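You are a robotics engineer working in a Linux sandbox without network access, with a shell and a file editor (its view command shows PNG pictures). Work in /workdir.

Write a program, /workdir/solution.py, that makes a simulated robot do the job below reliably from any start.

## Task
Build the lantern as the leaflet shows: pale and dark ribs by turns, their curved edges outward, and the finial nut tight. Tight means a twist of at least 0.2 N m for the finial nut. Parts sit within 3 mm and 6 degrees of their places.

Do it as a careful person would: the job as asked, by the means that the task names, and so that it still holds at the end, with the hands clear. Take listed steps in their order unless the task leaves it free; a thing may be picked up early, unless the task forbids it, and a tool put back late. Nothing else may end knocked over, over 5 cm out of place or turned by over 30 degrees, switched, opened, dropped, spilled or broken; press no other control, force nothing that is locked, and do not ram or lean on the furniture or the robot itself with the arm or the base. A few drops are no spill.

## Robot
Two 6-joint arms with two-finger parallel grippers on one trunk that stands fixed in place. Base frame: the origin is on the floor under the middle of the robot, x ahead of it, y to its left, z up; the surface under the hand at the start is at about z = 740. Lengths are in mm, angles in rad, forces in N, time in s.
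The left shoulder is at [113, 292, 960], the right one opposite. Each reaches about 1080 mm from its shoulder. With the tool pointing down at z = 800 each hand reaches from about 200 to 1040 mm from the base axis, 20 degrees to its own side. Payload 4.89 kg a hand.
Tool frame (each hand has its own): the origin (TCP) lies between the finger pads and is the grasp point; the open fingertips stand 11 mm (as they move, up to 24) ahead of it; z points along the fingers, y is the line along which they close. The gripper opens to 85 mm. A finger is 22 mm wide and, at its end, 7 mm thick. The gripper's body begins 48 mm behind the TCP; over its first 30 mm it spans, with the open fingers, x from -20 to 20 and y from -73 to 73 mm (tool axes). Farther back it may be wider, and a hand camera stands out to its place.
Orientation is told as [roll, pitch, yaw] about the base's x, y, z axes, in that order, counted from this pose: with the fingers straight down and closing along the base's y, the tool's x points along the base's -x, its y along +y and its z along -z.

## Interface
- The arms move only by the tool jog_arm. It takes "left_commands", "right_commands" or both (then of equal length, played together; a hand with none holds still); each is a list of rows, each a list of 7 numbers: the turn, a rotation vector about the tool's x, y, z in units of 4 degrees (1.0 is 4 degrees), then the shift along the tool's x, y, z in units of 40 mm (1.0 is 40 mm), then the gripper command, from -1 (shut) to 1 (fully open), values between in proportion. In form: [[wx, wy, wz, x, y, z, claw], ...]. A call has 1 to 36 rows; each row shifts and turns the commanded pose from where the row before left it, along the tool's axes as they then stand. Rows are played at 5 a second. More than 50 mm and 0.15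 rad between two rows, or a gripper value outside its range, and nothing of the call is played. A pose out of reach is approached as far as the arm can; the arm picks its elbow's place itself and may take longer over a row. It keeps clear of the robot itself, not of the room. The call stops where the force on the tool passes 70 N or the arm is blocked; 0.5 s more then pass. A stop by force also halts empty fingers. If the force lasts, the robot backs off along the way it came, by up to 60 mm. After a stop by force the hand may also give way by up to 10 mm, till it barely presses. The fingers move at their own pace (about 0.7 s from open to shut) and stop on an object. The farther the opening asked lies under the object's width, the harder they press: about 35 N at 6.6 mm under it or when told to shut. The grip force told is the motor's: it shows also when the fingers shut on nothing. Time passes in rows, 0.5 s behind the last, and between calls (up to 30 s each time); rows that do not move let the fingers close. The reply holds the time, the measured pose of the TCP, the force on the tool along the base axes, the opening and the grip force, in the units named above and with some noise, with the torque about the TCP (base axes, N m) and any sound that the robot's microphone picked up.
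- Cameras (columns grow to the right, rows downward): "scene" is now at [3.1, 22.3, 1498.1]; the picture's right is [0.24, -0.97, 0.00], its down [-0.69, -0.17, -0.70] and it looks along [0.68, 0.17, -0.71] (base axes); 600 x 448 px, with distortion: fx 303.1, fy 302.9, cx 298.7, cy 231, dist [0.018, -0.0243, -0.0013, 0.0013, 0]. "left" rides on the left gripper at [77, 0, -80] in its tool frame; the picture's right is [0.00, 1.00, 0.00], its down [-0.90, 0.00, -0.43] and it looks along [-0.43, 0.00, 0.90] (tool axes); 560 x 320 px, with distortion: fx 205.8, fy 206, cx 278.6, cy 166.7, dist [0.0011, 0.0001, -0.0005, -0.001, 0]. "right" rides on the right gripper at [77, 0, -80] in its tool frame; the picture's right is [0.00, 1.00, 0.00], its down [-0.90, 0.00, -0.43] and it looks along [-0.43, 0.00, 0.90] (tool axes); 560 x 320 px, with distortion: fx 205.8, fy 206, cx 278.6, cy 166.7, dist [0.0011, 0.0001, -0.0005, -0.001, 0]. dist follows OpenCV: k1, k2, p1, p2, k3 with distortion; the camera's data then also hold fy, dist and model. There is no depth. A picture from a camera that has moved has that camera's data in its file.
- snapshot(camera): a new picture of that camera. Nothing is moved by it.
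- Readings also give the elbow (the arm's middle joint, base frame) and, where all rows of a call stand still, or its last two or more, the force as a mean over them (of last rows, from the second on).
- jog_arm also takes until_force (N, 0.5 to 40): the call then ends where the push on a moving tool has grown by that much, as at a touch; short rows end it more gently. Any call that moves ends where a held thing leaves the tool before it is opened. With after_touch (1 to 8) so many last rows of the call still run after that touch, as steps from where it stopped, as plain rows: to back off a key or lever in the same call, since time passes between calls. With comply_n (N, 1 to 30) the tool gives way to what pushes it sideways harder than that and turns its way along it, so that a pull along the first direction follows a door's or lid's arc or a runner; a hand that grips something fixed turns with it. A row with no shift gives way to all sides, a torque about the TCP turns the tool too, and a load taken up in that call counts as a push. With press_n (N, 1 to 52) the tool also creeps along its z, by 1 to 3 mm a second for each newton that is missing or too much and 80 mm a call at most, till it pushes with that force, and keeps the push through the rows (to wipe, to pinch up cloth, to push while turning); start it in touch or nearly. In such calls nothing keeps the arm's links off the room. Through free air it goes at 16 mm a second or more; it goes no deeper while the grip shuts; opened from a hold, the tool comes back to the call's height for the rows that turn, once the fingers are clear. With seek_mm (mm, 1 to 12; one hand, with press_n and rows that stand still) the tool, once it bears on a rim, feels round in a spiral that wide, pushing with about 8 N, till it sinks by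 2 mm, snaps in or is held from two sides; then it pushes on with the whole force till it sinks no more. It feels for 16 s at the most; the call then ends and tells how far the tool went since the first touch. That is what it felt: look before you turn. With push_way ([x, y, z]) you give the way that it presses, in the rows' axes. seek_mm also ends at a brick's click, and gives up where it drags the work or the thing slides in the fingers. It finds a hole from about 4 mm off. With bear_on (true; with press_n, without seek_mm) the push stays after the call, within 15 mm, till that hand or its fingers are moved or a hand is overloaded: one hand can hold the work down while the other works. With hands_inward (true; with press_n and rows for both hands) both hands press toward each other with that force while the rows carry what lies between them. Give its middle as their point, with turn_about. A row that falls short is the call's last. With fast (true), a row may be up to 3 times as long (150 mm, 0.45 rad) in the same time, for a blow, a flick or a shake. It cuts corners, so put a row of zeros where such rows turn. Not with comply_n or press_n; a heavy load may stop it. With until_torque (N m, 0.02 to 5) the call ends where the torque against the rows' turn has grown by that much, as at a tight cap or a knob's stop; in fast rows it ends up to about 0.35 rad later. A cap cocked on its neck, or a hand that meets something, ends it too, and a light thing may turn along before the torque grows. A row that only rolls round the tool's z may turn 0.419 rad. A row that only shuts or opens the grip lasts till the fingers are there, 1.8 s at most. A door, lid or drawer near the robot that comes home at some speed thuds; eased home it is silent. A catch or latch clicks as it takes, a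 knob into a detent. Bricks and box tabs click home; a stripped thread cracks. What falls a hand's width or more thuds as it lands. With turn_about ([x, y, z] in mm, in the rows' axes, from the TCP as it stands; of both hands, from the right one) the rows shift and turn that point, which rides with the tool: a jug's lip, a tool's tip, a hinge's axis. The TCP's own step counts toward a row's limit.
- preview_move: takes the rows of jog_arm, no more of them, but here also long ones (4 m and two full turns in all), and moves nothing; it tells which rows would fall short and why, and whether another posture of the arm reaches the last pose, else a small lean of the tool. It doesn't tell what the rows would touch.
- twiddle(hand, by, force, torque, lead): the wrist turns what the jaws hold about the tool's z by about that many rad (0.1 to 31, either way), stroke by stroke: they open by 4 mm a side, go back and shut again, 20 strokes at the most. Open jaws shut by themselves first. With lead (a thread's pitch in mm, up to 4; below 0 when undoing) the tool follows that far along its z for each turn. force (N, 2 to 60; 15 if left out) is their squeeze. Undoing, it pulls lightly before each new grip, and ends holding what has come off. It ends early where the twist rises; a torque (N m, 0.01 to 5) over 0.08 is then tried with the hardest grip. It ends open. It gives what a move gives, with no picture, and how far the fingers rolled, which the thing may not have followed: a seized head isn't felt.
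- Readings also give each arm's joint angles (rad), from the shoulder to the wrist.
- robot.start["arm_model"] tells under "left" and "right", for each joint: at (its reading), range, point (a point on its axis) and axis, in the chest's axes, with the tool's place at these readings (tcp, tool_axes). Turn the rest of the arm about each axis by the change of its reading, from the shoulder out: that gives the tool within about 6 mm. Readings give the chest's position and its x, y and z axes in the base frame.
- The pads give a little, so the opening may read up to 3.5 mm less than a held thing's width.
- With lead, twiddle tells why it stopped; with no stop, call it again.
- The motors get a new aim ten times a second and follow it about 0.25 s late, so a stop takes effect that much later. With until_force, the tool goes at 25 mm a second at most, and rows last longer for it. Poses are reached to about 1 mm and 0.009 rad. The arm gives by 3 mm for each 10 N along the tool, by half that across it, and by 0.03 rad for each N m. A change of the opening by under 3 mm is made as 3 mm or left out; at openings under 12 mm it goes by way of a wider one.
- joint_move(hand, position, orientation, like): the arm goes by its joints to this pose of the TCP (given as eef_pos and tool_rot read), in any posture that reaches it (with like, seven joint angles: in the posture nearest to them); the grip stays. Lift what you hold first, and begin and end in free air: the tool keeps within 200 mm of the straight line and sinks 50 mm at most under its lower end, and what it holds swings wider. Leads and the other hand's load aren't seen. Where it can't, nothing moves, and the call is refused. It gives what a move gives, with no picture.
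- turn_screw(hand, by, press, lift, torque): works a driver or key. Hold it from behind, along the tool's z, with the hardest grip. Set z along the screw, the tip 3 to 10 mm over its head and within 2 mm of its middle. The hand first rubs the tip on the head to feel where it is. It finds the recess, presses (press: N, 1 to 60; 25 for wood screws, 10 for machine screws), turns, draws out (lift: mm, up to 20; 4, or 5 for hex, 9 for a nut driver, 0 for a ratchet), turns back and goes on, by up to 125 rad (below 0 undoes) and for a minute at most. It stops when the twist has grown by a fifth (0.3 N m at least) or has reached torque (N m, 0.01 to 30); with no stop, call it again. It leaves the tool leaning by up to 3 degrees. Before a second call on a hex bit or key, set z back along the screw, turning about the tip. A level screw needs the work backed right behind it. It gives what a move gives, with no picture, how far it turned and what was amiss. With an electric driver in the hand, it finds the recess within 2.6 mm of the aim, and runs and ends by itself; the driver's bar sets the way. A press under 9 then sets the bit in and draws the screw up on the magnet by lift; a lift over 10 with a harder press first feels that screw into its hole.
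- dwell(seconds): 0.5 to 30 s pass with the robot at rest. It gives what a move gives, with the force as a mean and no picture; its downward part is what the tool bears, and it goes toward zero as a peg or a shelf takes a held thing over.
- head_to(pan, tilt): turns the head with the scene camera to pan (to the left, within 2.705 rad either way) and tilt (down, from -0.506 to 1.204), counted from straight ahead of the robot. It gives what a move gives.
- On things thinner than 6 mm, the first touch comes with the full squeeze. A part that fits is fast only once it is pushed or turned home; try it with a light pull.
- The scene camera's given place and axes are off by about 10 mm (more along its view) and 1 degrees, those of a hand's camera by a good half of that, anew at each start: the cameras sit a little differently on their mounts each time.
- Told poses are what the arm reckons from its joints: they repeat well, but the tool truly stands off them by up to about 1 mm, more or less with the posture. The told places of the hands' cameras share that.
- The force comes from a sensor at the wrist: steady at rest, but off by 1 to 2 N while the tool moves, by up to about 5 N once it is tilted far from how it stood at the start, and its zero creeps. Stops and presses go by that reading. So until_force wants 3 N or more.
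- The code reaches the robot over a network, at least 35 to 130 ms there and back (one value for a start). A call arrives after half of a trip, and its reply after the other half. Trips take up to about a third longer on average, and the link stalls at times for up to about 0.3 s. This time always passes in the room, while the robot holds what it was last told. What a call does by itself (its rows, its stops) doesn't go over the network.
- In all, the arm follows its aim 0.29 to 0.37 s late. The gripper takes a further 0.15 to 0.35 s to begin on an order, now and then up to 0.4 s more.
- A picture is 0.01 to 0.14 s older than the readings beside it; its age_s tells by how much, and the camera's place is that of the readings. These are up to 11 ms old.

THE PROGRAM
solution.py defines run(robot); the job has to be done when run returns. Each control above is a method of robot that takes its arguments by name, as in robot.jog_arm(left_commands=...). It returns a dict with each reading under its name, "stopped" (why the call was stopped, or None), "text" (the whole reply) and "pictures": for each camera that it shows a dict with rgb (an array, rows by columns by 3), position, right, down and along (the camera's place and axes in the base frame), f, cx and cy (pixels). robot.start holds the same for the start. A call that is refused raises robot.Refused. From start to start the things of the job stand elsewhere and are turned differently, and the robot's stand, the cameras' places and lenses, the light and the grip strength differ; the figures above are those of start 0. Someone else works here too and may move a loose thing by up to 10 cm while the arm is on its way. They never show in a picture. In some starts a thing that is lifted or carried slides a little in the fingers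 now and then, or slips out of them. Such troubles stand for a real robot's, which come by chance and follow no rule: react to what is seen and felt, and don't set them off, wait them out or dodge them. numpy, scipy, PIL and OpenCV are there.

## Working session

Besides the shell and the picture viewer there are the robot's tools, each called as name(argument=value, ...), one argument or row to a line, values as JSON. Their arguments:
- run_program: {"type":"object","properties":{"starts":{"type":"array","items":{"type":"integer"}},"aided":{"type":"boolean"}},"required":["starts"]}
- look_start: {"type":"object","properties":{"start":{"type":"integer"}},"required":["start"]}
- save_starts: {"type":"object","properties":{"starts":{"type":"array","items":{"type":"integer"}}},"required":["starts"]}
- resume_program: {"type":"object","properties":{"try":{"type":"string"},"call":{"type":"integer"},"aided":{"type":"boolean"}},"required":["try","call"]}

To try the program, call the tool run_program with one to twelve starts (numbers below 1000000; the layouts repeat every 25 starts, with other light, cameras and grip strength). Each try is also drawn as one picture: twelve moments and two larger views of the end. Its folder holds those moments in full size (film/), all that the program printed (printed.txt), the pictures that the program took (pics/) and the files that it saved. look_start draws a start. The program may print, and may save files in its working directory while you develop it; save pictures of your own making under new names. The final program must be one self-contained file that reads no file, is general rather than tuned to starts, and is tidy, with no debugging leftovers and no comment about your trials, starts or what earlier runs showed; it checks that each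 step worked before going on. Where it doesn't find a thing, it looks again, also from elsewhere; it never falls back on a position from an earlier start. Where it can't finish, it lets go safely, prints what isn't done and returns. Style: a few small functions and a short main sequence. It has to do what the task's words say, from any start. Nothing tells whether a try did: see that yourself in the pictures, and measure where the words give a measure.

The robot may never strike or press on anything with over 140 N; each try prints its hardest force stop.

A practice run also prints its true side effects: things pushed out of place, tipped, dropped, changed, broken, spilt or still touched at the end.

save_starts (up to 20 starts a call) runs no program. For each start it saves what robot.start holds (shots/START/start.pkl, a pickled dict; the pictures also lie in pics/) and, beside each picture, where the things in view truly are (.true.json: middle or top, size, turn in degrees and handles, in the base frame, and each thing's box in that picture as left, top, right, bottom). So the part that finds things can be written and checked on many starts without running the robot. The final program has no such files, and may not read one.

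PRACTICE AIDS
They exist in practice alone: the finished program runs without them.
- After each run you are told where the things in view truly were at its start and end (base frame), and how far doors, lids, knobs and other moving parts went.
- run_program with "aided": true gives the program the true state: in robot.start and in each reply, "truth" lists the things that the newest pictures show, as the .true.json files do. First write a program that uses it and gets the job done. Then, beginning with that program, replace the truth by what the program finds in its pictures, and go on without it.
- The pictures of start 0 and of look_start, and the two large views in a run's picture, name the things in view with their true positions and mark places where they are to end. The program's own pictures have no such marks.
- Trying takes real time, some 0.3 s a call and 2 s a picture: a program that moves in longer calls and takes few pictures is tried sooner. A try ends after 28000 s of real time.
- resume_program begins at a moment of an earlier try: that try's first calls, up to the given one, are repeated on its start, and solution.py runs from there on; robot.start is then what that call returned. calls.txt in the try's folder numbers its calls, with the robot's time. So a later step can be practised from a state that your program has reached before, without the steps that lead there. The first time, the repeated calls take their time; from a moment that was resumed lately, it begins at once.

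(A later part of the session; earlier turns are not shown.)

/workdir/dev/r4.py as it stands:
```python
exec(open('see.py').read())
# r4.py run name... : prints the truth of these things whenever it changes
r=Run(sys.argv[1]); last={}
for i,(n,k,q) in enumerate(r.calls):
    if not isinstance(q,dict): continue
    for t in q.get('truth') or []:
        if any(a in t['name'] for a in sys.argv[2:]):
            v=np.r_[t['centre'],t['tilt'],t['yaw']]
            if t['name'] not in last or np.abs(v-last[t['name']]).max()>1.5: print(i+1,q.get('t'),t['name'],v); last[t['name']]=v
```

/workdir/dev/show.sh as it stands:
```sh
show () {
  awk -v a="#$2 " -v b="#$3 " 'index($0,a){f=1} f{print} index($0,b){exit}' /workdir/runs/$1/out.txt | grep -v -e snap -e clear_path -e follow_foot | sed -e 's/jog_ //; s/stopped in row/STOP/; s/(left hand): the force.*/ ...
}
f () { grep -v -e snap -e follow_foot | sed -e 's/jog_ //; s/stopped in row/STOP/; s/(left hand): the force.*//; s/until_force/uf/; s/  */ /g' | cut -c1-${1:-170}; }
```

```bash
cd /workdir; . dev/show.sh; for s in 345; do sed -n '/^mount crown/,$p' runs/021_start$s/out.txt | f 160 | grep -v clear_path | sed -n '14,110p'; done; cd dev; python3 r4.py 021_start345 crown foot | head -40
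```

```text
put
 INJECT drop at row 14 of 17
 #343 t=888 l 1 [737.5 287.5 989.4] F [-0.5 0. 0. ] gap 0.0 
PRINT The crown: it slipped out of the fingers.
recover crown
 #344 t=890 l 1 [737.5 287.5 989.4] F [-0.4 0.2 0.3] gap 14.1 
 #345 t=893 l 4 {'uf': 15} [ 729.3 289.9 1048.6] F [-0.4 -0.1 -0.2] gap 14.1 
find crown
 #346 t=894 l 3 [ 726.9 286.8 1064.1] F [-0.8 -0.2 -0.6] gap 14.1 
 #348 t=897 l 10 [ 637. 227.5 1027.8] F [0.2 0.3 0.8] gap 14.1 
 recognise (0.1s) crown 0.12 [739.9 286.5 888.3] tilt 3.7 x 83 ERR [-98.7 36.8 90.3] true tilt 51 yaw 68.0
 seek_out (0.8s) crown 0.48 [828.5 255.2 803.3] tilt 52.2 x 68 ERR [-2.8 1. 1.5] true tilt 51 yaw 68.0
 #350 t=902 l 13 [835.6 238.6 974.6] F [-0.8 0.2 0.4] gap 14.1 
 #352 t=905 l 10 [776.5 148. 938.9] F [-0.2 0.6 0.9] gap 14.1 
 recognise (0.1s) crown 0.80 [832.1 253.9 800.1] tilt 51.1 x 68 ERR [ 0.6 -0.4 -1.6] true tilt 51 yaw 68.0
 plan_seating (0.1s) lean 50 width 28 open 48 at [845.8 244. 829.7] tilt 177.4 x 148
take crown
 #354 t=910 l 19 [846.1 241.2 888.8] F [-0.9 -0.5 0.4] gap 14.1 
 #355 t=911 l 1 [846.1 241.2 888.7] F [-0.8 -0.4 0.1] gap 48.1 
 shift_of (0.0s) crown 0.5 edges 0.72 ERR [ 0.6 -0.4 -1.6] true tilt 51 yaw 68.0
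 #357 t=914 l 8 {'uf': 8} [846.1 243.7 829.5] F [-0.8 0.1 0.4] gap 48.1 
 #358 t=916 l 1 [846.1 243.8 829.4] F [-0.1 0.1 0.5] gap 27.8 
 #359 t=919 l 4 {'uf': 20} [845.9 243.8 873.4] F [-0.8 -0.4 -0.8] gap 27.8 
put
 #360 t=924 l 20 [728.4 283.4 988.1] F [ 0.6 -0.2 0.2] gap 27.8 
 look_in_hand (0.0s) [741.9 287.7 955.9] tilt 3.3 x 129 ERR [ 1.4 -0.1 -1.1] true tilt 3 yaw 128.0
lower
 #362 t=926 l 6 {'uf': 6} [727.6 283.4 965.6] F [-0.1 0.3 0.8] gap 27.8 
 #363 t=927 l 1 [726.7 282.1 965.6] F [0. 0.3 0.6] gap 27.8 
 #364 t=928 l 1 [726.9 283.2 965.3] F [0.1 0.2 0.5] gap 27.8 
 #365 t=929 l 15 {'uf': 6} [726.6 282.8 964.5] F [ 0.3 -0.1 1.4] gap 27.8 STOP 3 
 look_in_hand (0.0s) [740.4 287.3 932.6] tilt 2.4 x 128 ERR [ 2. 0.5 -1.4] true tilt 2 yaw 128.0
 #367 t=946 l 3 {'press_n': 8} [725.9 279. 963.6] F [4.5 0.2 8.8] gap 27.8 the left tool went since the first touch: [-0.8, -4.3, -0.9]
 #368 t=948 l 2 {'uf': 6} [725.3 281.4 963.5] F [ 1.4 -1.1 4.5] gap 27.8 
 #369 t=949 l 1 [725.6 283. 963.4] F [ 0.5 -0.8 3.9] gap 27.8 
 #370 t=950 l 1 [725.6 283. 963.4] F [0.7 0.1 3.2] gap 27.8 
 #371 t=951 l 1 [726.5 282.2 963.4] F [-0.6 1.7 3.4] gap 27.8 
 #372 t=952 l 15 {'uf': 6} [726.4 282.2 963.4] F [1.1 0.3 2.5] gap 27.8 STOP 3 
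 look_in_hand (0.0s) [740.2 286.8 931.5] tilt 3.2 x 130 ERR [ 2.8 0.1 -2.5] true tilt 7 yaw 128.0
 #374 t=969 l 3 {'press_n': 8} [725.8 279.6 963.4] F [4.7 0.1 9.8] gap 27.8 the left tool went since the first touch: [-0.4, -2.9, 0.1]
 #375 t=970 l 2 {'uf': 6} [724.6 282.5 963.4] F [ 0.8 -0.4 4.1] gap 27.8 
 #376 t=972 l 1 [725.4 283. 963.3] F [-0.1 -0.6 3.8] gap 27.8 
 #377 t=973 l 15 {'uf': 6} [725.6 283.2 963.3] F [1.1 0.8 2.4] gap 27.8 STOP 3 
 look_in_hand (0.0s) [739.8 287. 931.4] tilt 3.4 x 127 ERR [ 2.3 0.3 -2.6] true tilt 7 yaw 125.0
 #379 t=990 l 3 {'press_n': 8} [725.5 281.4 963.2] F [4.4 1.5 9.4] gap 27.8 the left tool went since the first touch: [-0.4, -2.6, 0.1]
 #380 t=991 l 1 {'uf': 6} [725.2 280.9 963.3] F [0.6 1. 3.5] gap 27.8 
 #381 t=992 l 1 [725.6 281.4 963.3] F [ 0. -0.4 3.6] gap 27.8 
 #382 t=993 l 1 [726. 281.9 963.4] F [ 0.1 -0.6 3.7] gap 27.8 
 #383 t=994 l 15 {'uf': 6} [725.9 281.8 963.3] F [0.9 1.1 2.2] gap 27.8 STOP 3 
 look_in_hand (0.0s) [739.9 286.9 931.5] tilt 3.6 x 132 ERR [ 2.4 1.2 -2.5] true tilt 6 yaw 130.0
 #385 t=1012 l 3 {'press_n': 8} [726.8 281.9 963.1] F [0.9 4.2 7.9] gap 27.8 the left tool went since the first touch: [0.5, 0.1, -0.2]
 #386 t=1013 l 2 {'uf': 6} [725.6 282.4 963.4] F [-0.7 1.2 4.5] gap 27.8 
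 #387 t=1014 l 1 [725.3 283.3 963.1] F [ 1. -1. 4.3] gap 27.8 
 #388 t=1015 l 1 [725.7 284.5 963.1] F [ 0. -0.9 4.5] gap 27.8 
 #389 t=1016 l 15 {'uf': 6} [725.7 284.5 963.1] F [ 1. -0.6 2.9] gap 27.8 STOP 3 
 look_in_hand (0.0s) [740.3 287.3 931.3] tilt 4.1 x 124 ERR [ 2.8 0.8 -2.7] true tilt 7 yaw 122.0
 #391 t=1033 l 3 {'press_n': 8} [724.9 284.1 963.1] F [-0.1 -1.8 7.5] gap 27.8 the left tool went since the first touch: [-0.8, -0.4, 0.1]
PRINT The crown: it doesn't go down to its place.
recover crown
set_down
 #392 t=1037 l 5 {'uf': 20} [ 725.1 285.5 1025.6] F [ 0.5 0.2 -0.1] gap 27.8 
 #393 t=1040 l 12 [ 680.5 129.8 1026.3] F [-0.3 0. -1. ] gap 27.8 
 #394 t=1041 l 3 [ 680.6 129.9 1026.1] F [-0.2 0.1 -0.8] gap 27.8 
 #395 t=1043 l 2 {'uf': 15} [ 677. 130.7 1027.5] F [ 0. 0.1 -0.6] gap 27.8 
 #396 t=1051 l 36 {'uf': 5} [676.6 130.4 887.5] F [-0.4 0. -0.3] gap 27.8 
 #397 t=1054 l 35 {'uf': 5} [676.2 130.4 832.3] F [-0.4 -0.2 1. ] gap 27.8 STOP 17 
 #398 t=1056 l 1 [676.2 130.4 832.3] F [-0.2 -0.1 0.2] gap 41.4 
 #399 t=1059 l 5 {'uf': 15} [676. 130.3 892.4] F [-0.1 -0.2 -0.1] gap 41.4 
find crown
 #400 t=1061 l 4 [655.4 130.9 973.6] F [-0.4 0. -0.3] gap 41.4 
 #402 t=1064 l 10 [565.1 189.6 937. ] F [0.1 0.5 0.7] gap 41.4 
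 recognise (0.1s) crown 0.13 [659.6 130.5 801.4] tilt 51.0 x 98 ERR [37.4 -2.6 33.7] true tilt 12 yaw 99.0
 seek_out (0.3s) crown 0.81 [628.2 133. 763.5] tilt 12.6 x 10 ERR [ 0.4 -0.4 -0.8] true tilt 12 yaw 99.0
 #404 t=1068 l 15 [527.6 73.1 902.7] F [-0.1 0. 1.4] gap 41.4 
 #406 t=1073 l 19 [630.8 71.6 937.9] F [-0.2 -0.2 0. ] gap 41.4 
 recognise (0.1s) crown 0.81 [628. 133.2 763. ] tilt 12.2 x 10 ERR [ 0.1 -0.2 -1.2] true tilt 12 yaw 99.0
 plan_seating (0.1s) lean 10 width 28 open 48 at [634.3 132.1 795.8] tilt 177.7 x 175
take crown
 #408 t=1078 l 19 [637. 130.8 855.6] F [-0.1 -0.2 0.3] gap 41.4 
 #409 t=1079 l 1 [637. 130.8 855.6] F [-0.2 -0.1 0.3] gap 48.8 
 shift_of (0.0s) crown 0.5 edges 0.77 ERR [ 0.1 -0.2 -1.2] true tilt 12 yaw 99.0
 #411 t=1082 l 8 {'uf': 8} [633.8 131.6 795.9] F [-0.5 -0.2 0.1] gap 48.8 
 #412 t=1084 l 1 [634. 131.6 795.9] F [-0.3 0.4 0.5] gap 27.8 
 #413 t=1086 l 4 {'uf': 20} [634.6 131.9 840.5] F [-0.3 0.1 -1. ] gap 27.8 
put
 #414 t=1090 l 15 [734.8 288.2 990.4] F [-0.2 -0.4 0. ] gap 27.8 
 look_in_hand (0.0s) [737. 286.4 956.3] tilt 3.7 x -7 ERR [ 0.6 -0.1 -1.7] true tilt 4 yaw 83.0
lower
 #416 t=1092 l 6 {'uf': 6} [735.3 288.5 968.2] F [-0.3 -0.2 0.1] gap 27.8 
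 #417 t=1094 l 16 {'uf': 6} [735.5 288.2 965.9] F [-0.4 0.1 -0.1] gap 27.8 STOP 4 
 look_in_hand (0.0s) [737.7 286.8 932.1] tilt 1.5 x -8 ERR [ 0.9 -0. -1.9] true tilt 3 yaw 81.0
 #419 t=1111 l 3 {'press_n': 8} [736.3 288.8 965.1] F [-1.6 1.7 7.3] gap 27.8 the left tool went since the first touch: [0.4, 0.8, -0.2]
 #420 t=1112 l 2 {'uf': 6} [732.9 288.1 965.5] F [ 0.4 -0.6 3.2] gap 27.8 
 #421 t=1114 l 15 {'uf': 6} [732.9 288.1 965.5] F [ 0.7 -0.1 1.6] gap 27.8 STOP 3 
 look_in_hand (0.0s) [736.7 286.3 932.1] tilt 1.7 x -6 ERR [ 0.6 -0.4 -1.9] true tilt 2 yaw 84.0
 #423 t=1131 l 3 {'press_n': 8} [732.2 287.4 965.8] F [0.5 0.3 8.5] gap 27.8 the left tool went since the first touch: [-0.6, -0.6, 0.0]
 #424 t=1132 l 1 {'uf': 6} [731.4 289. 965.6] F [-1.2 -0.7 2.9] gap 27.8 
1 3.2 slotted crown [706.  -9. 758.   7.  49.]
1 3.2 lantern foot [ 728.  290.  840.    0. -135.]
205 492.5 lantern foot [ 737.  288.  844.    4. -141.]
324 849.6 lantern foot [ 736.  290.  844.    4. -140.]
342 881.7 slotted crown [706. -10. 802.   7.  49.]
343 888.4 slotted crown [838. 250. 808.  51.  68.]
359 919.0 slotted crown [838. 250. 851.  51.  68.]
360 923.8 slotted crown [740. 288. 967.   3. 128.]
362 925.9 slotted crown [739. 288. 945.   3. 128.]
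363 926.9 slotted crown [738. 286. 945.   3. 128.]
367 946.5 slotted crown [737. 283. 944.   6. 127.]
368 947.8 slotted crown [736. 286. 944.   7. 128.]
374 969.3 slotted crown [737. 284. 944.   6. 128.]
375 970.5 slotted crown [736. 286. 944.   7. 125.]
379 990.1 lantern foot [ 734.  290.  844.    4. -140.]
380 991.1 slotted crown [736. 285. 944.   7. 129.]
385 1011.7 slotted crown [737. 287. 944.   6. 131.]
386 1012.8 slotted crown [737. 285. 944.   7. 122.]
388 1014.8 slotted crown [737. 287. 944.   7. 122.]
392 1036.8 slotted crown [ 736.  289. 1007.    7.  122.]
393 1040.1 slotted crown [ 672.  130. 1005.   59.   97.]
395 1042.6 slotted crown [ 668.  131. 1007.   59.   96.]
396 1050.6 slotted crown [668. 131. 867.  59.  96.]
397 1054.5 slotted crown [668. 131. 811.  59.  96.]
398 1056.1 slotted crown [630. 133. 774.  12.  99.]
413 1086.4 slotted crown [631. 133. 819.  12.  99.]
414 1090.4 slotted crown [736. 287. 968.   4.  83.]
416 1092.5 slotted crown [737. 287. 946.   4.  83.]
417 1093.8 slotted crown [737. 287. 944.   3.  81.]
420 1112.4 slotted crown [736. 287. 944.   2.  84.]
424 1132.1 slotted crown [735. 287. 944.   3.  80.]
430 1153.6 slotted crown [735. 285. 944.   4.  84.]
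431 1154.6 slotted crown [736. 287. 944.   4.  85.]
435 1174.5 slotted crown [735. 286. 944.   4.  78.]
440 1197.4 slotted crown [ 736.  287. 1004.    4.   78.]
441 1199.8 slotted crown [ 675.  131. 1003.   17.  102.]
443 1202.1 slotted crown [ 673.  131. 1006.   16.  102.]
444 1210.1 slotted crown [674. 131. 866.  16. 102.]
445 1216.7 slotted crown [674. 131. 760.   0. 101.]
457 1238.1 slotted crown [675. 131. 804.   0. 101.]Exception ignored on flushing sys.stdout:
BrokenPipeError: [Errno 32] Broken pipe
```

```bash
cd /workdir; . dev/show.sh; show 021_start345 186 216 160; python3 dev/r4.py 2>/dev/null; cd dev; python3 r4.py 021_start345 "dark rib" foot | awk '$1>=186 && $1<=216' | awk '!s[$3 $4 $5 $6 $7 $8]++'
```

```text
 #186 t=451 l 1 [912.3 467.1 930.5] F [-0.2 -0.2 0.4] gap 25.9 
 shift_of (0.0s) dark rib 0.5 edges 0.67 ERR [-0.4 0.7 -1.7] true tilt 0 yaw 45.0
 #188 t=454 l 8 {'uf': 8} [912.3 466.9 870.8] F [-0.1 0.1 0.5] gap 25.9 
 #189 t=455 l 1 [912.3 466.9 870.9] F [-0.3 -0.1 0.9] gap 5.9 
 #190 t=458 l 4 {'uf': 20} [912.3 466.6 915.2] F [ 0. -0.1 -0.2] gap 5.9 
put
 #191 t=463 l 20 [763.7 255.5 921.4] F [-0.4 -0.4 0.6] gap 5.9 
lower
 #192 t=465 l 6 {'uf': 6} [763.9 255.5 898.4] F [-0.4 0. 0.6] gap 5.9 
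 #193 t=467 l 6 {'uf': 6} [764.1 255.1 881.2] F [-0.2 -0.5 1.7] gap 5.9 STOP 6 
 #194 t=469 l 1 [764.1 255.1 881.2] F [-0.6 -0.4 0.6] gap 20.0 
 #195 t=472 l 4 {'uf': 15} [763.9 255.2 940.9] F [-0.1 -0.1 -0.3] gap 20.0 
find dark rib
 #196 t=476 l 18 [775.5 262.1 987.4] F [-0.9 -0.5 -0.1] gap 20.0 
 #198 t=479 l 10 [823.1 358.8 950.8] F [-1.1 0.7 -0.6] gap 20.0 
 recognise (0.1s) dark rib 0.35 [765. 257.2 762.8] tilt 0.0 x -53 ERR [0.2 1.4 1.8] true tilt 0 yaw -45.0
 plan_seating (0.1s) lean 0 width 6 open 26 at [770.5 250. 885.2] tilt 180.0 x 127
take dark rib
 #200 t=484 l 17 [771.1 251. 945.8] F [-0.2 0.2 0.1] gap 20.0 
 #201 t=485 l 1 [771.1 251. 945.8] F [-0.3 0.1 0. ] gap 25.9 
 shift_of (0.0s) dark rib 0.6 edges 0.40 ERR [0.2 1.4 1.8] true tilt 0 yaw -45.0
 #203 t=488 l 8 {'uf': 8} [770.9 251.1 885.2] F [-0.4 0. 0.5] gap 25.9 
 #204 t=490 l 1 [770.2 250.2 885.1] F [-2.2 -2.4 0.3] gap 8.1 
 #205 t=492 l 4 {'uf': 20} [770.7 250.7 930.4] F [-0.1 -0.4 -0.4] gap 5.9 
put
 #206 t=494 l 3 [771. 250.2 922.8] F [-0.5 -0.2 0.1] gap 5.9 
lower
 #207 t=496 l 6 {'uf': 6} [770.6 249.7 906.4] F [-1.1 -0.8 1.9] gap 5.9 STOP 6 
 #208 t=497 l 8 {'uf': 6} [770.5 249.6 906.4] F [-0.9 -0.6 1.4] gap 5.9 STOP 3 
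 #209 t=514 l 3 {'press_n': 8} [770. 249.6 903.9] F [-2. -0.9 7.4] gap 5.9 the left tool went since the first touch: [-0.8, 0.0, -2.3]
 #210 t=516 l 7 {'uf': 6} [770.1 249.4 903.9] F [-0.8 -0.5 1.3] gap 5.9 STOP 3 
 #211 t=533 l 3 {'press_n': 8} [769.9 249.9 901.8] F [-1.3 -1.8 8. ] gap 5.9 the left tool went since the first touch: [-0.1, 0.5, -2.4]
 #212 t=534 l 7 {'uf': 6} [770. 249.4 901.8] F [-0.5 -1.1 1.6] gap 5.9 STOP 3 
 #213 t=552 l 3 {'press_n': 8} [769.4 249.1 898.2] F [-1.2 0.4 8.2] gap 5.9 the left tool went since the first touch: [-0.7, -0.8, -3.1]
 #214 t=553 l 1 [769.4 249.3 898.1] F [-0.4 -0.1 0.5] gap 20.0 
 #215 t=556 l 4 {'uf': 15} [769.3 249.4 955. ] F [-0.1 0. -0.3] gap 20.0 
find dark rib
 #216 t=562 l 20 [734.6 202.8 999.3] F [ 0.3 -0.5 0.2] gap 20.0 
186 450.6 dark rib [ 549.  104.  813.    0. -135.]
186 450.6 dark rib [915. 469. 813.   0.  45.]
186 450.6 dark rib [ 514.  139.  813.    0. -135.]
186 450.6 dark rib [767. 329. 823.   0.  46.]
189 455.4 dark rib [914. 469. 813.   0.  45.]
190 458.0 dark rib [914. 469. 857.   0.  45.]
191 463.1 dark rib [766. 253. 863.   0. -45.]
192 465.0 dark rib [766. 253. 840.   0. -45.]
193 467.1 dark rib [766. 253. 823.   0. -45.]
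194 468.6 dark rib [766. 253. 823.   1. -45.]
195 471.8 dark rib [767. 253. 823.   0. -45.]
205 492.5 dark rib [771. 250. 867.   6. -53.]
205 492.5 dark rib [778. 322. 828.   6.  39.]
205 492.5 lantern foot [ 737.  288.  844.    4. -141.]
206 493.9 dark rib [771. 250. 860.   6. -45.]
207 495.9 dark rib [770. 249. 843.   6. -45.]
211 533.0 dark rib [770. 250. 843.   6. -46.]
211 533.0 dark rib [778. 323. 828.   6.  39.]
213 551.5 dark rib [770. 249. 842.   6. -50.]
214 553.3 dark rib [771. 246. 830.   4. -51.]
```

```bash
cd /workdir; . dev/show.sh; for s in 342 343 350 354 351; do echo "== $s"; sed -n '/^mount nut/,$p' runs/021_start$s/out.txt | grep -v -e "^ *#" -e clear_path -e follow_foot -e "^find" -e "^recover" -e "^put" -e "^lower" -e "None" | sed 's/  */ /g' | cut -c1-125 | awk '$1!=p || $1!="look_in_hand"; {p=$1}' | head -26; done
```

```text
== 342
mount nut
 recognise (0.0s) nut 0.72 [592.3 231.7 749.1] tilt 0.0 x -5 ERR [ 0.3 0.7 -0.9] true tilt 0 yaw 100.0
 plan_seating (0.6s) lean 0 width 27 open 47 at [592.3 231.7 778.9] tilt 180.0 x 175
take nut
 shift_of (0.0s) nut 0.2 edges 0.68 ERR [ 0.3 0.7 -0.9] true tilt 0 yaw 100.0
PRINT The nut: it slipped out of the fingers.
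 recognise (0.0s) nut 0.71 [592.5 230.9 748.5] tilt 0.0 x 4 ERR [ 0.5 0.9 -1.5] true tilt 0 yaw 96.0
 plan_seating (0.4s) lean 0 width 27 open 47 at [592.5 230.9 778.4] tilt 180.0 x 139
take nut
 shift_of (0.0s) nut 0.9 edges 0.62 ERR [ 0.5 0.9 -1.5] true tilt 0 yaw 96.0
 INJECT drop at row 7 of 16
PRINT The nut: it slipped out of the fingers.
 recognise (0.0s) nut 0.07 [669.9 264.8 883.9] tilt 0.3 x 28 ERR [ 57.9 110.8 130.9] true tilt 48 yaw 123.0
 seek_out (0.1s) nut 0.69 [612.8 154.4 758.2] tilt 22.6 x 2 ERR [-0.2 4.9 4.3] true tilt 48 yaw 123.0
 recognise (0.1s) nut 0.70 [612.2 155.8 752.3] tilt 0.1 x -0 ERR [ 0.2 1.8 -0.7] true tilt 48 yaw 123.0
 plan_seating (0.6s) lean 0 width 27 open 47 at [612.2 155.7 782.2] tilt 179.9 x 165
take nut
 shift_of (0.0s) nut 0.5 edges 0.57 ERR [ 0.2 1.8 -0.7] true tilt 48 yaw 123.0
 look_in_hand (0.0s) [729.4 291.1 952.5] tilt 0.3 x 1 ERR [ 2.4 0.2 -2.5] true tilt 48 yaw 124.0
PRINT The nut: it slipped out of the fingers.
 recognise (0.1s) nut 0.09 [726. 290.8 920.2] tilt 0.7 x 2 ERR [129. 173.9 170.2] true tilt 180 yaw -72.0
 seek_out (0.4s) nut 0.29 [611.5 177.1 740. ] tilt 0.2 x 0 ERR [ 14.6 60.1 -10. ] true tilt 180 yaw -72.0
 recognise (0.0s) nut 0.03 [611.5 177.1 740. ] tilt 0.2 x 0 ERR [ 14.6 60.1 -10. ] true tilt 180 yaw -72.0
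 shift_of (0.1s) nut inf edges 0.08 ERR [ 14.6 60.1 -10. ] true tilt 180 yaw -72.0
 seek_out (2.0s) nut 0.68 [595.1 125.5 769.6] tilt 132.8 x 3 ERR [ 1.1 0.2 -0.5] true tilt 180 yaw -72.0
 recognise (0.2s) nut 0.59 [595.8 116.4 751.1] tilt 6.2 x -10 ERR [-0.3 0.3 1. ] true tilt 180 yaw -72.0
== 343
mount nut
 recognise (0.0s) nut 0.71 [595.6 236.1 748.9] tilt 0.0 x -8 ERR [ 0.6 0. -1.1] true tilt 0 yaw 132.0
 plan_seating (0.4s) lean 0 width 27 open 47 at [595.6 236. 778.8] tilt 180.0 x 172
take nut
 shift_of (0.0s) nut 0.6 edges 0.62 ERR [ 0.6 0. -1.1] true tilt 0 yaw 132.0
 INJECT drop at row 9 of 13
PRINT The nut: it slipped out of the fingers.
 recognise (0.1s) nut 0.07 [726.4 288.7 920.3] tilt 0.2 x 0 ERR [139.4 54.7 167.3] true tilt 48 yaw -36.0
 seek_out (0.4s) nut 0.38 [624. 373.6 759.3] tilt 89.9 x -90 ERR [ 25. 139.5 -5.6] true tilt 48 yaw -36.0
 recognise (0.0s) nut 0.02 [624. 373.6 759.3] tilt 89.9 x -90 ERR [ 25. 139.5 -5.6] true tilt 48 yaw -36.0
 shift_of (0.1s) nut inf edges 0.10 ERR [ 25. 139.5 -5.6] true tilt 48 yaw -36.0
 seek_out (0.6s) nut 0.66 [590.5 234.8 753.2] tilt 10.0 x -23 ERR [ 1.8 -0.4 0. ] true tilt 48 yaw -36.0
 recognise (0.0s) nut 0.67 [588.1 233.8 752.4] tilt 0.2 x -19 ERR [ 1.1 -0.2 -0.6] true tilt 48 yaw -36.0
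 plan_seating (0.5s) lean 0 width 27 open 47 at [588.1 233.9 782.3] tilt 179.8 x 176
take nut
 shift_of (0.0s) nut 0.2 edges 0.59 ERR [ 1.1 -0.2 -0.6] true tilt 48 yaw -36.0
PRINT The nut: it slipped out of the fingers.
 recognise (0.0s) nut 0.07 [658.9 262.1 885.6] tilt 0.4 x -9 ERR [ 62.9 45.2 133.6] true tilt 109 yaw 85.0
 seek_out (0.1s) nut 0.66 [600.3 213.7 746.1] tilt 9.8 x -0 ERR [ 2.4 -2.5 -6. ] true tilt 109 yaw 85.0
 recognise (0.3s) nut 0.37 [596.6 216. 752.2] tilt 0.0 x 96 ERR [ 0.6 -1. 0.2] true tilt 109 yaw 85.0
 plan_seating (0.6s) lean 0 width 27 open 47 at [596.6 216. 782. ] tilt 180.0 x 171
take nut
 shift_of (0.0s) nut 0.9 edges 0.46 ERR [ 0.6 -1. 0.2] true tilt 109 yaw 85.0
 look_in_hand (0.0s) [733.7 287.5 950.6] tilt 0.1 x 90 ERR [ 5.8 -2.5 -5.4] true tilt 111 yaw 76.0
tighten
PRINT The nut: it doesn't draw tight.
== 350
mount nut
 recognise (0.0s) nut 0.72 [615.7 228. 749. ] tilt 0.0 x 1 ERR [-0.3 1. -1. ] true tilt 0 yaw -40.0
 plan_seating (0.3s) lean 0 width 27 open 47 at [615.7 228. 778.8] tilt 180.0 x -104
take nut
 shift_of (0.0s) nut 0.9 edges 0.60 ERR [-0.3 1. -1. ] true tilt 0 yaw -40.0
 INJECT drop at row 1 of 24
PRINT The nut: it slipped out of the fingers.
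 recognise (0.0s) nut 0.07 [615.6 228.9 749.7] tilt 0.1 x 1 ERR [-45.4 5.9 -0.3] true tilt 180 yaw -149.0
 seek_out (0.5s) nut 0.52 [652.4 220.1 768.2] tilt 127.7 x 105 ERR [-0.3 1.6 -1.2] true tilt 180 yaw -149.0
 recognise (0.2s) nut 0.58 [660.6 215.3 768.7] tilt 127.4 x 168 ERR [-1. 1.8 -0.6] true tilt 180 yaw -149.0
 plan_seating (0.6s) lean 0 width 27 open 47 at [659.2 239. 750.6] tilt 52.6 x -12
 plan_push (1.2s) [687.1 212.8 783.3] tilt 145.0 x 150 to [632.1 212.8 783.3]
push nut
 recognise (0.2s) nut 0.68 [605.5 225.5 767.9] tilt 118.6 x 97 ERR [-0.2 1.8 0.1] true tilt 180 yaw -164.0
 plan_seating (0.6s) lean 0 width 27 open 47 at [631.1 231.3 753.5] tilt 61.4 x -83
 plan_push (0.1s) [641.7 213.7 786.8] tilt 160.0 x 180 to [590.9 234.7 786.8]
push nut
 recognise (0.3s) nut 0.54 [567.3 238.8 769.2] tilt 129.0 x 106 ERR [-0.5 1.3 -0.3] true tilt 180 yaw -159.0
 plan_seating (0.7s) lean 0 width 27 open 47 at [587.7 249.9 750.4] tilt 51.0 x -74
 plan_push (0.1s) [597.4 221.4 784.4] tilt 180.0 x 180 to [558.5 260.3 784.4]
push nut
 recognise (0.0s) nut 0.06 [547.7 258.3 769.5] tilt 129.0 x 106 ERR [ 20.9 -22.2 7. ] true tilt 48 yaw -114.0
 seek_out (0.1s) nut 0.68 [535.5 284.8 742.8] tilt 12.1 x 4 ERR [-1.8 0.9 -0.5] true tilt 48 yaw -114.0
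 recognise (0.0s) nut 0.67 [534.2 285.6 742.4] tilt 0.2 x -16 ERR [-0.7 0.5 -0.6] true tilt 48 yaw -114.0
 plan_seating (0.3s) lean 0 width 27 open 47 at [534.3 285.5 772.3] tilt 179.8 x 179
take nut
== 354
mount nut
 recognise (0.0s) nut 0.73 [525.3 220.5 748.9] tilt 0.0 x -2 ERR [ 0.3 0.5 -1.1] true tilt 0 yaw 104.0
 plan_seating (0.7s) lean 0 width 27 open 47 at [525.3 220.5 778.7] tilt 180.0 x 178
 plan_regrip (0.8s) lean 0 width 27 open 47 at [525.3 220.5 774.7] tilt 180.0 x 178
take nut
 shift_of (0.0s) nut 0.5 edges 0.62 ERR [ 0.3 0.5 -1.1] true tilt 0 yaw 104.0
 INJECT drop at row 0 of 2
PRINT The nut: it slipped out of the fingers.
 recognise (0.0s) nut 0.65 [558.4 236.1 751.5] tilt 0.4 x -12 ERR [-0.7 0.1 -1.5] true tilt 49 yaw 64.0
 plan_seating (0.6s) lean 0 width 27 open 47 at [558.2 236.1 781.3] tilt 179.6 x 168
take nut
 shift_of (0.0s) nut 0.5 edges 0.58 ERR [-0.7 0.1 -1.5] true tilt 49 yaw 64.0
 look_in_hand (0.0s) [735.7 290.8 945.5] tilt 0.2 x -0 ERR [ 5.7 -0.2 -9.5] true tilt 49 yaw 67.0
tighten
PRINT The nut: it doesn't draw tight.
 recognise (0.1s) nut 0.08 [728.4 290.3 920.2] tilt 0.2 x -0 ERR [175.4 143.3 168.2] true tilt 90 yaw -127.0
 seek_out (0.4s) nut 0.34 [669.9 156.2 738.4] tilt 0.0 x -0 ERR [116.9 9.2 -13.6] true tilt 90 yaw -127.0
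 recognise (0.0s) nut 0.03 [669.9 156.2 738.4] tilt 0.0 x -0 ERR [116.9 9.2 -13.6] true tilt 90 yaw -127.0
 shift_of (0.1s) nut inf edges 0.08 ERR [116.9 9.2 -13.6] true tilt 90 yaw -127.0
 seek_out (1.9s) nut 0.72 [550.3 146.1 773.4] tilt 168.9 x 110 ERR [-1. 0.6 -2.3] true tilt 90 yaw -127.0
 recognise (0.0s) nut 0.75 [554.9 150.1 773.6] tilt 162.8 x 109 ERR [-1. 1. -1.9] true tilt 90 yaw -127.0
 plan_seating (0.6s) lean 0 width 27 open 47 at [547.7 145. 745. ] tilt 17.2 x -71
 plan_handover (1.1s) lean 180 width 27 open 47 at [555.4 150.4 775.4] tilt 162.8 x -131
take nut
 shift_of (0.0s) nut 2.2 edges 0.52 ERR [-1. 1. -1.9] true tilt 90 yaw -127.0
hand_over
== 351
mount nut
 recognise (0.0s) nut 0.69 [483.7 212.5 740.2] tilt 0.1 x 20 ERR [ 0.7 0.5 -1.8] true tilt 14 yaw -33.0
 plan_seating (0.6s) lean 0 width 27 open 47 at [483.7 212.5 770.1] tilt 179.9 x -160
 plan_regrip (0.7s) lean 0 width 27 open 47 at [483.7 212.5 766.1] tilt 179.9 x 140
take nut
 shift_of (0.0s) nut 1.0 edges 0.56 ERR [ 0.7 0.5 -1.8] true tilt 14 yaw -33.0
PRINT The nut: the fingers met something on their way to it.
 recognise (0.0s) nut 0.68 [484.4 212. 740. ] tilt 0.1 x 18 ERR [ 1.4 0. -2. ] true tilt 14 yaw -33.0
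 plan_seating (0.6s) lean 0 width 27 open 47 at [484.3 212. 769.9] tilt 179.9 x -162
 plan_regrip (1.0s) lean 20 width 27 open 47 at [479.7 214.4 768.2] tilt 159.9 x 153
take nut
 shift_of (0.0s) nut 0.9 edges 0.59 ERR [ 1.4 0. -2. ] true tilt 14 yaw -33.0
PRINT The nut: the fingers met something on their way to it.
 recognise (0.1s) nut 0.68 [484. 212. 740.] tilt 0.2 x 14 ERR [ 1. -0. -2.] true tilt 14 yaw -33.0
 plan_seating (0.6s) lean 0 width 27 open 47 at [483.9 212. 769.9] tilt 179.8 x -166
 plan_regrip (1.1s) lean 20 width 27 open 47 at [481.4 216.6 768.2] tilt 159.8 x 119
take nut
 shift_of (0.0s) nut 1.1 edges 0.55 ERR [ 1. -0. -2.] true tilt 14 yaw -33.0
 INJECT drop at row 4 of 7
PRINT The nut: it slipped out of the fingers.
 recognise (0.1s) nut 0.73 [537.9 215.9 749. ] tilt 0.0 x 47 ERR [-0.1 -0.1 -1. ] true tilt 0 yaw -2.0
 plan_seating (0.6s) lean 0 width 27 open 47 at [537.9 215.9 778.8] tilt 180.0 x 167
take nut
 shift_of (0.0s) nut inf edges 0.06 ERR [-39.1 46.9 -1. ] true tilt 0 yaw -19.0
PRINT The nut: it isn't where it was seen.
 recognise (0.0s) nut 0.06 [537.9 215.9 749. ] tilt 0.0 x 47 ERR [-39.1 46.9 -1. ] true tilt 0 yaw -19.0
```

```bash
cd /workdir; ls; wc -l src/*.py; cat src/a_geom.py
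```

```text
__pycache__
dev
pics
runs
shots
solution.py
src
src_v20
start0
v
  256 src/a_geom.py
  375 src/b_see.py
  444 src/c_bench.py
  118 src/d_hand.py
  182 src/e_find.py
  214 src/f_job.py
 1589 total
"""Builds the lantern of the leaflet with the left hand.

Lengths are in mm and angles in rad. A pose is a 4x4 matrix. A part's own frame has its origin
in the middle of its underside and z along its axis; a rib's x points to its curved edge.
"""
from collections import namedtuple
from contextlib import suppress
from functools import lru_cache

import cv2
import numpy as np
from scipy import ndimage, sparse
from scipy.spatial.transform import Rotation

X, Y, Z = np.eye(3)
DEG = np.pi / 180

# The kit: radius and height of the round parts, and the height of their seats over the foot's top.
SIZE = {"puck": (25.5, 17), "ring": (21, 12), "shade": (29.5, 98),
        "crown": (66, 20), "roof": (29, 22), "nut": (13.5, 24)}
SEAT = {"puck": 0, "ring": 17, "shade": 0, "crown": 100, "roof": 120, "nut": 142}
FOOT_HEIGHT, BOARD_HEIGHT = 26, 10
ROD_RADIUS, ROD_TOP = 3.5, 154
BOSS_RADIUS, DISC_HEIGHT = 14, 6
SLOT_CIRCLE = 50
RACKS, RACK_SLOTS = (-255, 255), (-45, 5, 55, 105)
RIB_HEIGHT, RIB_TAB, RIB_SHOULDER, RIB_THICKNESS, TAB_WIDTH = 124, 15, 115, 6, 16
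RIB_HOLE, HOLE_PITCH = np.array([3.0, 0, 65]), 13
THREAD_DEPTH, THREAD_PITCH, NUT_TWIST = 7, 1.25, 0.3
STEPS = ["puck", "ring", "shade"] + 4 * ["pale rib"] + 4 * ["dark rib"] + ["crown", "roof", "nut"]

# The left arm: its upright axis at shoulder height, its links and its wrist.
SHOULDER = np.array([60.0, 420.0, 960.0])
UPPER_ARM, FOREARM, WRIST, WRIST_OFFSET, TOOL_LENGTH = 425, 392, 100, 134, 242
TWIST_LIMIT, FOLDED, TRUNK = 2.9, 600, 200
CAMERA = np.array([77.0, 0, -80])
WIDE_OPEN = 85


class Trouble(Exception):
    """A step didn't work."""


# ---------------------------------------------------------------- poses

def norm(v):
    return np.linalg.norm(v, axis=-1)


def unit(v):
    return np.asarray(v, float) / norm(v)[..., None]


def pose(shift=(0, 0, 0), turn=(0, 0, 0)):
    T = np.eye(4)
    T[:3, :3], T[:3, 3] = Rotation.from_rotvec(np.array(turn, float)).as_matrix(), shift
    return T


def frame(origin, z, x):
    """The pose with this z axis whose x axis comes nearest to x."""
    y = unit(np.cross(z, x))
    T = pose(origin)
    T[:3, :3] = np.c_[np.cross(y, unit(z)), y, unit(z)]
    return T


def inv(T):
    return np.linalg.inv(T)


def apply(T, points):
    return np.asarray(points, float) @ T[:3, :3].T + T[:3, 3]


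def turn_of(T):
    return Rotation.from_matrix(T[:3, :3]).as_rotvec()


def tilt_of(direction):
    return np.arccos(np.clip(direction[2], -1, 1))


def up(T, height):
    return pose(Z * height) @ T


def back(T, distance):
    return T @ pose(-Z * distance)


def heading(angle):
    return np.array([np.cos(angle), np.sin(angle), 0.0])


def around(count, shift=0.0):
    angles = (np.arange(count) + shift) * 2 * np.pi / count
    return np.c_[np.cos(angles), np.sin(angles), np.zeros(count)]


def hand_pose(point, yaw, lean=0.0):
    """The tool at a point, fingers down, then swung toward yaw by lean; its camera lies behind."""
    return pose(point, Z * yaw) @ pose(turn=Y * (np.pi - lean))


# ---------------------------------------------------------------- the arm's shape and reach

def wrist_axes(point, z):
    """The wrist's middle, the normal of the arm's plane and the axis of the fifth joint."""
    middle = point - TOOL_LENGTH * z
    x, y, _ = middle - SHOULDER
    side = heading(np.arctan2(y, x) + np.arcsin(min(1, WRIST_OFFSET / np.hypot(x, y))) + np.pi / 2)
    return middle, side, unit(np.cross(z, side))


def twist_of(T):
    """The angle of the last joint at this pose."""
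    fifth = wrist_axes(T[:3, 3], T[:3, 2])[2]
    return np.arctan2(-fifth @ T[:3, 1], -fifth @ T[:3, 0])


def with_twist(point, z, twist):
    return frame(point, z, -wrist_axes(point, z)[2]) @ pose(turn=-Z * twist)


def spare_reach(T):
    """How much farther the arm could stretch at this pose."""
    middle, side, fifth = wrist_axes(T[:3, 3], T[:3, 2])
    return UPPER_ARM + FOREARM - norm(middle - WRIST * fifth + WRIST_OFFSET * side - SHOULDER)


def reachable(T, margin=5):
    x, y, _ = apply(T, -Z * TOOL_LENGTH)
    off_trunk = x + min(y, 0) > TRUNK + margin
    return off_trunk and margin < spare_reach(T) < FOLDED - margin and abs(twist_of(T)) < TWIST_LIMIT - margin / 100


def beads(start, end, radius, count):
    """Balls (x, y, z, radius) along a line."""
    return np.c_[np.linspace(start, end, count), np.full(count, radius)]


def block(xs, ys, zs, radius=0.0):
    grid = np.stack(np.meshgrid(xs, ys, zs), -1).reshape(-1, 3)
    return np.c_[grid, np.full(len(grid), radius)]


def arm_balls(T):
    middle, side, fifth = wrist_axes(T[:3, 3], T[:3, 2])
    knee = middle - WRIST * fifth
    end = knee + WRIST_OFFSET * side
    span = min(norm(end - SHOULDER), UPPER_ARM + FOREARM)
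    along = unit(end - SHOULDER)
    part = (span ** 2 + UPPER_ARM ** 2 - FOREARM ** 2) / (2 * span)
    elbow = SHOULDER + part * along + np.sqrt(max(0, UPPER_ARM ** 2 - part ** 2)) * np.cross(along, side)
    return np.vstack([beads(middle, knee - 22 * fifth, 43, 7), beads(knee, end + 22 * side, 43, 8),
                      beads(end, elbow, 43, 14)])


def fingertip(gap):
    """How far the fingertips stand ahead of the TCP at this opening."""
    return np.sqrt(57.15 ** 2 - (gap / 2 - 5.4) ** 2) - 32.7


def finger_balls(gap):
    tip, y = fingertip(gap), gap / 2
    one = np.vstack([block([-10, -3, 3, 10], [y + 1, y + 6], tip - np.array([1, 7, 14, 22]), 1),
                     block([-4, 4], [y + 6], tip - np.array([12, 20, 28, 36]), 7),
                     block([-8, 0, 8], [y + 6, y + 15, y + 24], [tip - 47], 8),
                     beads([0, y + 24, tip - 50], [0, 62, -72 - gap / 4], 8, 7)])
    return np.vstack([one, one * [1, -1, 1, 1]])


BODY_BALLS = np.vstack([block([-10, 0, 10], [-24, -12, 0, 12, 24], [-58], 10),
                        block([-8, 8], [-32, -16, 0, 16, 32], [-74, -90], 12),
                        beads([0, 0, -125], [0, 0, -260], 40, 10),
                        block([-50, -40], [-11, 0, 11], [-91, -104, -118], 8),
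                        beads([38, 0, -122], [72, 0, -110], 9, 4), beads([84, -5, -100], [84, 5, -100], 20, 2)])


def part_balls(kind):
    """A carried part as balls in its own frame."""
    if "rib" in kind:
        return block([-10, 4, 17], [0], np.linspace(4, RIB_HEIGHT - 4, 14), 4)
    radius, height = SIZE[kind]
    rim, top = (radius - 3) * around(int(radius)), DISC_HEIGHT if kind == "crown" else height
    return np.vstack([np.c_[rim + Z * z, np.full(len(rim), 3)] for z in np.linspace(3, top - 3, 2 + top // 15)])


def moved(T, balls):
    return np.c_[apply(T, balls[:, :3]), balls[:, 3]]


def hand_balls(poses, gap, load=()):
    """The hand, what it carries and the arm at each of these poses."""
    balls = np.vstack([BODY_BALLS, finger_balls(gap), *load])
    return np.vstack([part for T in poses for part in (moved(T, balls), arm_balls(T))])


def between(A, B, step=40, angle=0.12):
    """Tool poses from A (left out) to B, such that the last joint keeps within its range."""
    a, b = twist_of(A), twist_of(B)
    swing = norm(A[:3, 2] - B[:3, 2])
    turn = max(norm(turn_of(inv(A) @ B)), abs(b - a)) + swing / 4
    count = int(max(norm(B[:3, 3] - A[:3, 3]) / step, turn / angle)) + 1
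    return [with_twist(A[:3, 3] * (1 - s) + B[:3, 3] * s, unit(A[:3, 2] * (1 - s) + B[:3, 2] * s), a + (b - a) * s)
            for s in np.arange(1, count + 1) / count]


# ---------------------------------------------------------------- things to keep clear of

def box(T, low, high):
    """A solid: the way into its own frame, its half sizes, and whether it is round."""
    return inv(T @ pose(np.add(low, high) / 2)), np.subtract(high, low) / 2, False


def drum(T, radius, low, high):
    return box(T, (-radius, -radius, low), (radius, radius, high))[:2] + (True,)


def corners_of(solid, margin):
    to_solid, half, is_round = solid
    rim = around(16) if is_round else around(4, 0.5) * np.sqrt(2)
    return apply(inv(to_solid), np.vstack([rim + Z, rim - Z]) * (half + margin))


def solids_of(kind, T):
    if "rib" in kind:
        return [box(T, (-14, -3, RIB_TAB), (21, 3, RIB_SHOULDER)), box(T, (-8, -3, 0), (8, 3, RIB_HEIGHT))]
    radius, height = SIZE[kind]
    if kind in ("crown", "roof"):
        return [drum(T, radius, 0, DISC_HEIGHT + (kind == "roof") * 5), drum(T, BOSS_RADIUS, 0, height)]
    return [drum(T, radius, 0, height)]


def finger_solids(T, gap):
    tip, y = fingertip(gap), gap / 2
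    return [box(T @ pose(turn=Z * turn), low, high) for turn in (0, np.pi)
            for low, high in (((-11, y, tip - 38), (11, y + 8, tip)), ((-13, y + 1, -75), (13, y + 32, tip - 37)))]


def hand_solids(T, gap):
    return finger_solids(T, gap) + [box(T, (-20, -62, -100), (20, 62, -48)), drum(T, 42, -290, -85),
                                    box(T, (-58, -25, -130), (104, 25, -80))]


def distances(balls, solid):
    to_solid, half, is_round = solid
    x, y, z = np.abs(apply(to_solid, balls[:, :3])).T
    out = np.array([np.hypot(x, y) - half[0], z - half[2]] if is_round else [x - half[0], y - half[1], z - half[2]])
    return np.sqrt(np.square(np.maximum(out, 0)).sum(0)) + np.minimum(out.max(0), 0) - balls[:, 3]


def clearance(balls, solids):
    """The least distance between these balls and these solids."""
    return min(distances(balls, solid).min() for solid in solids)
```

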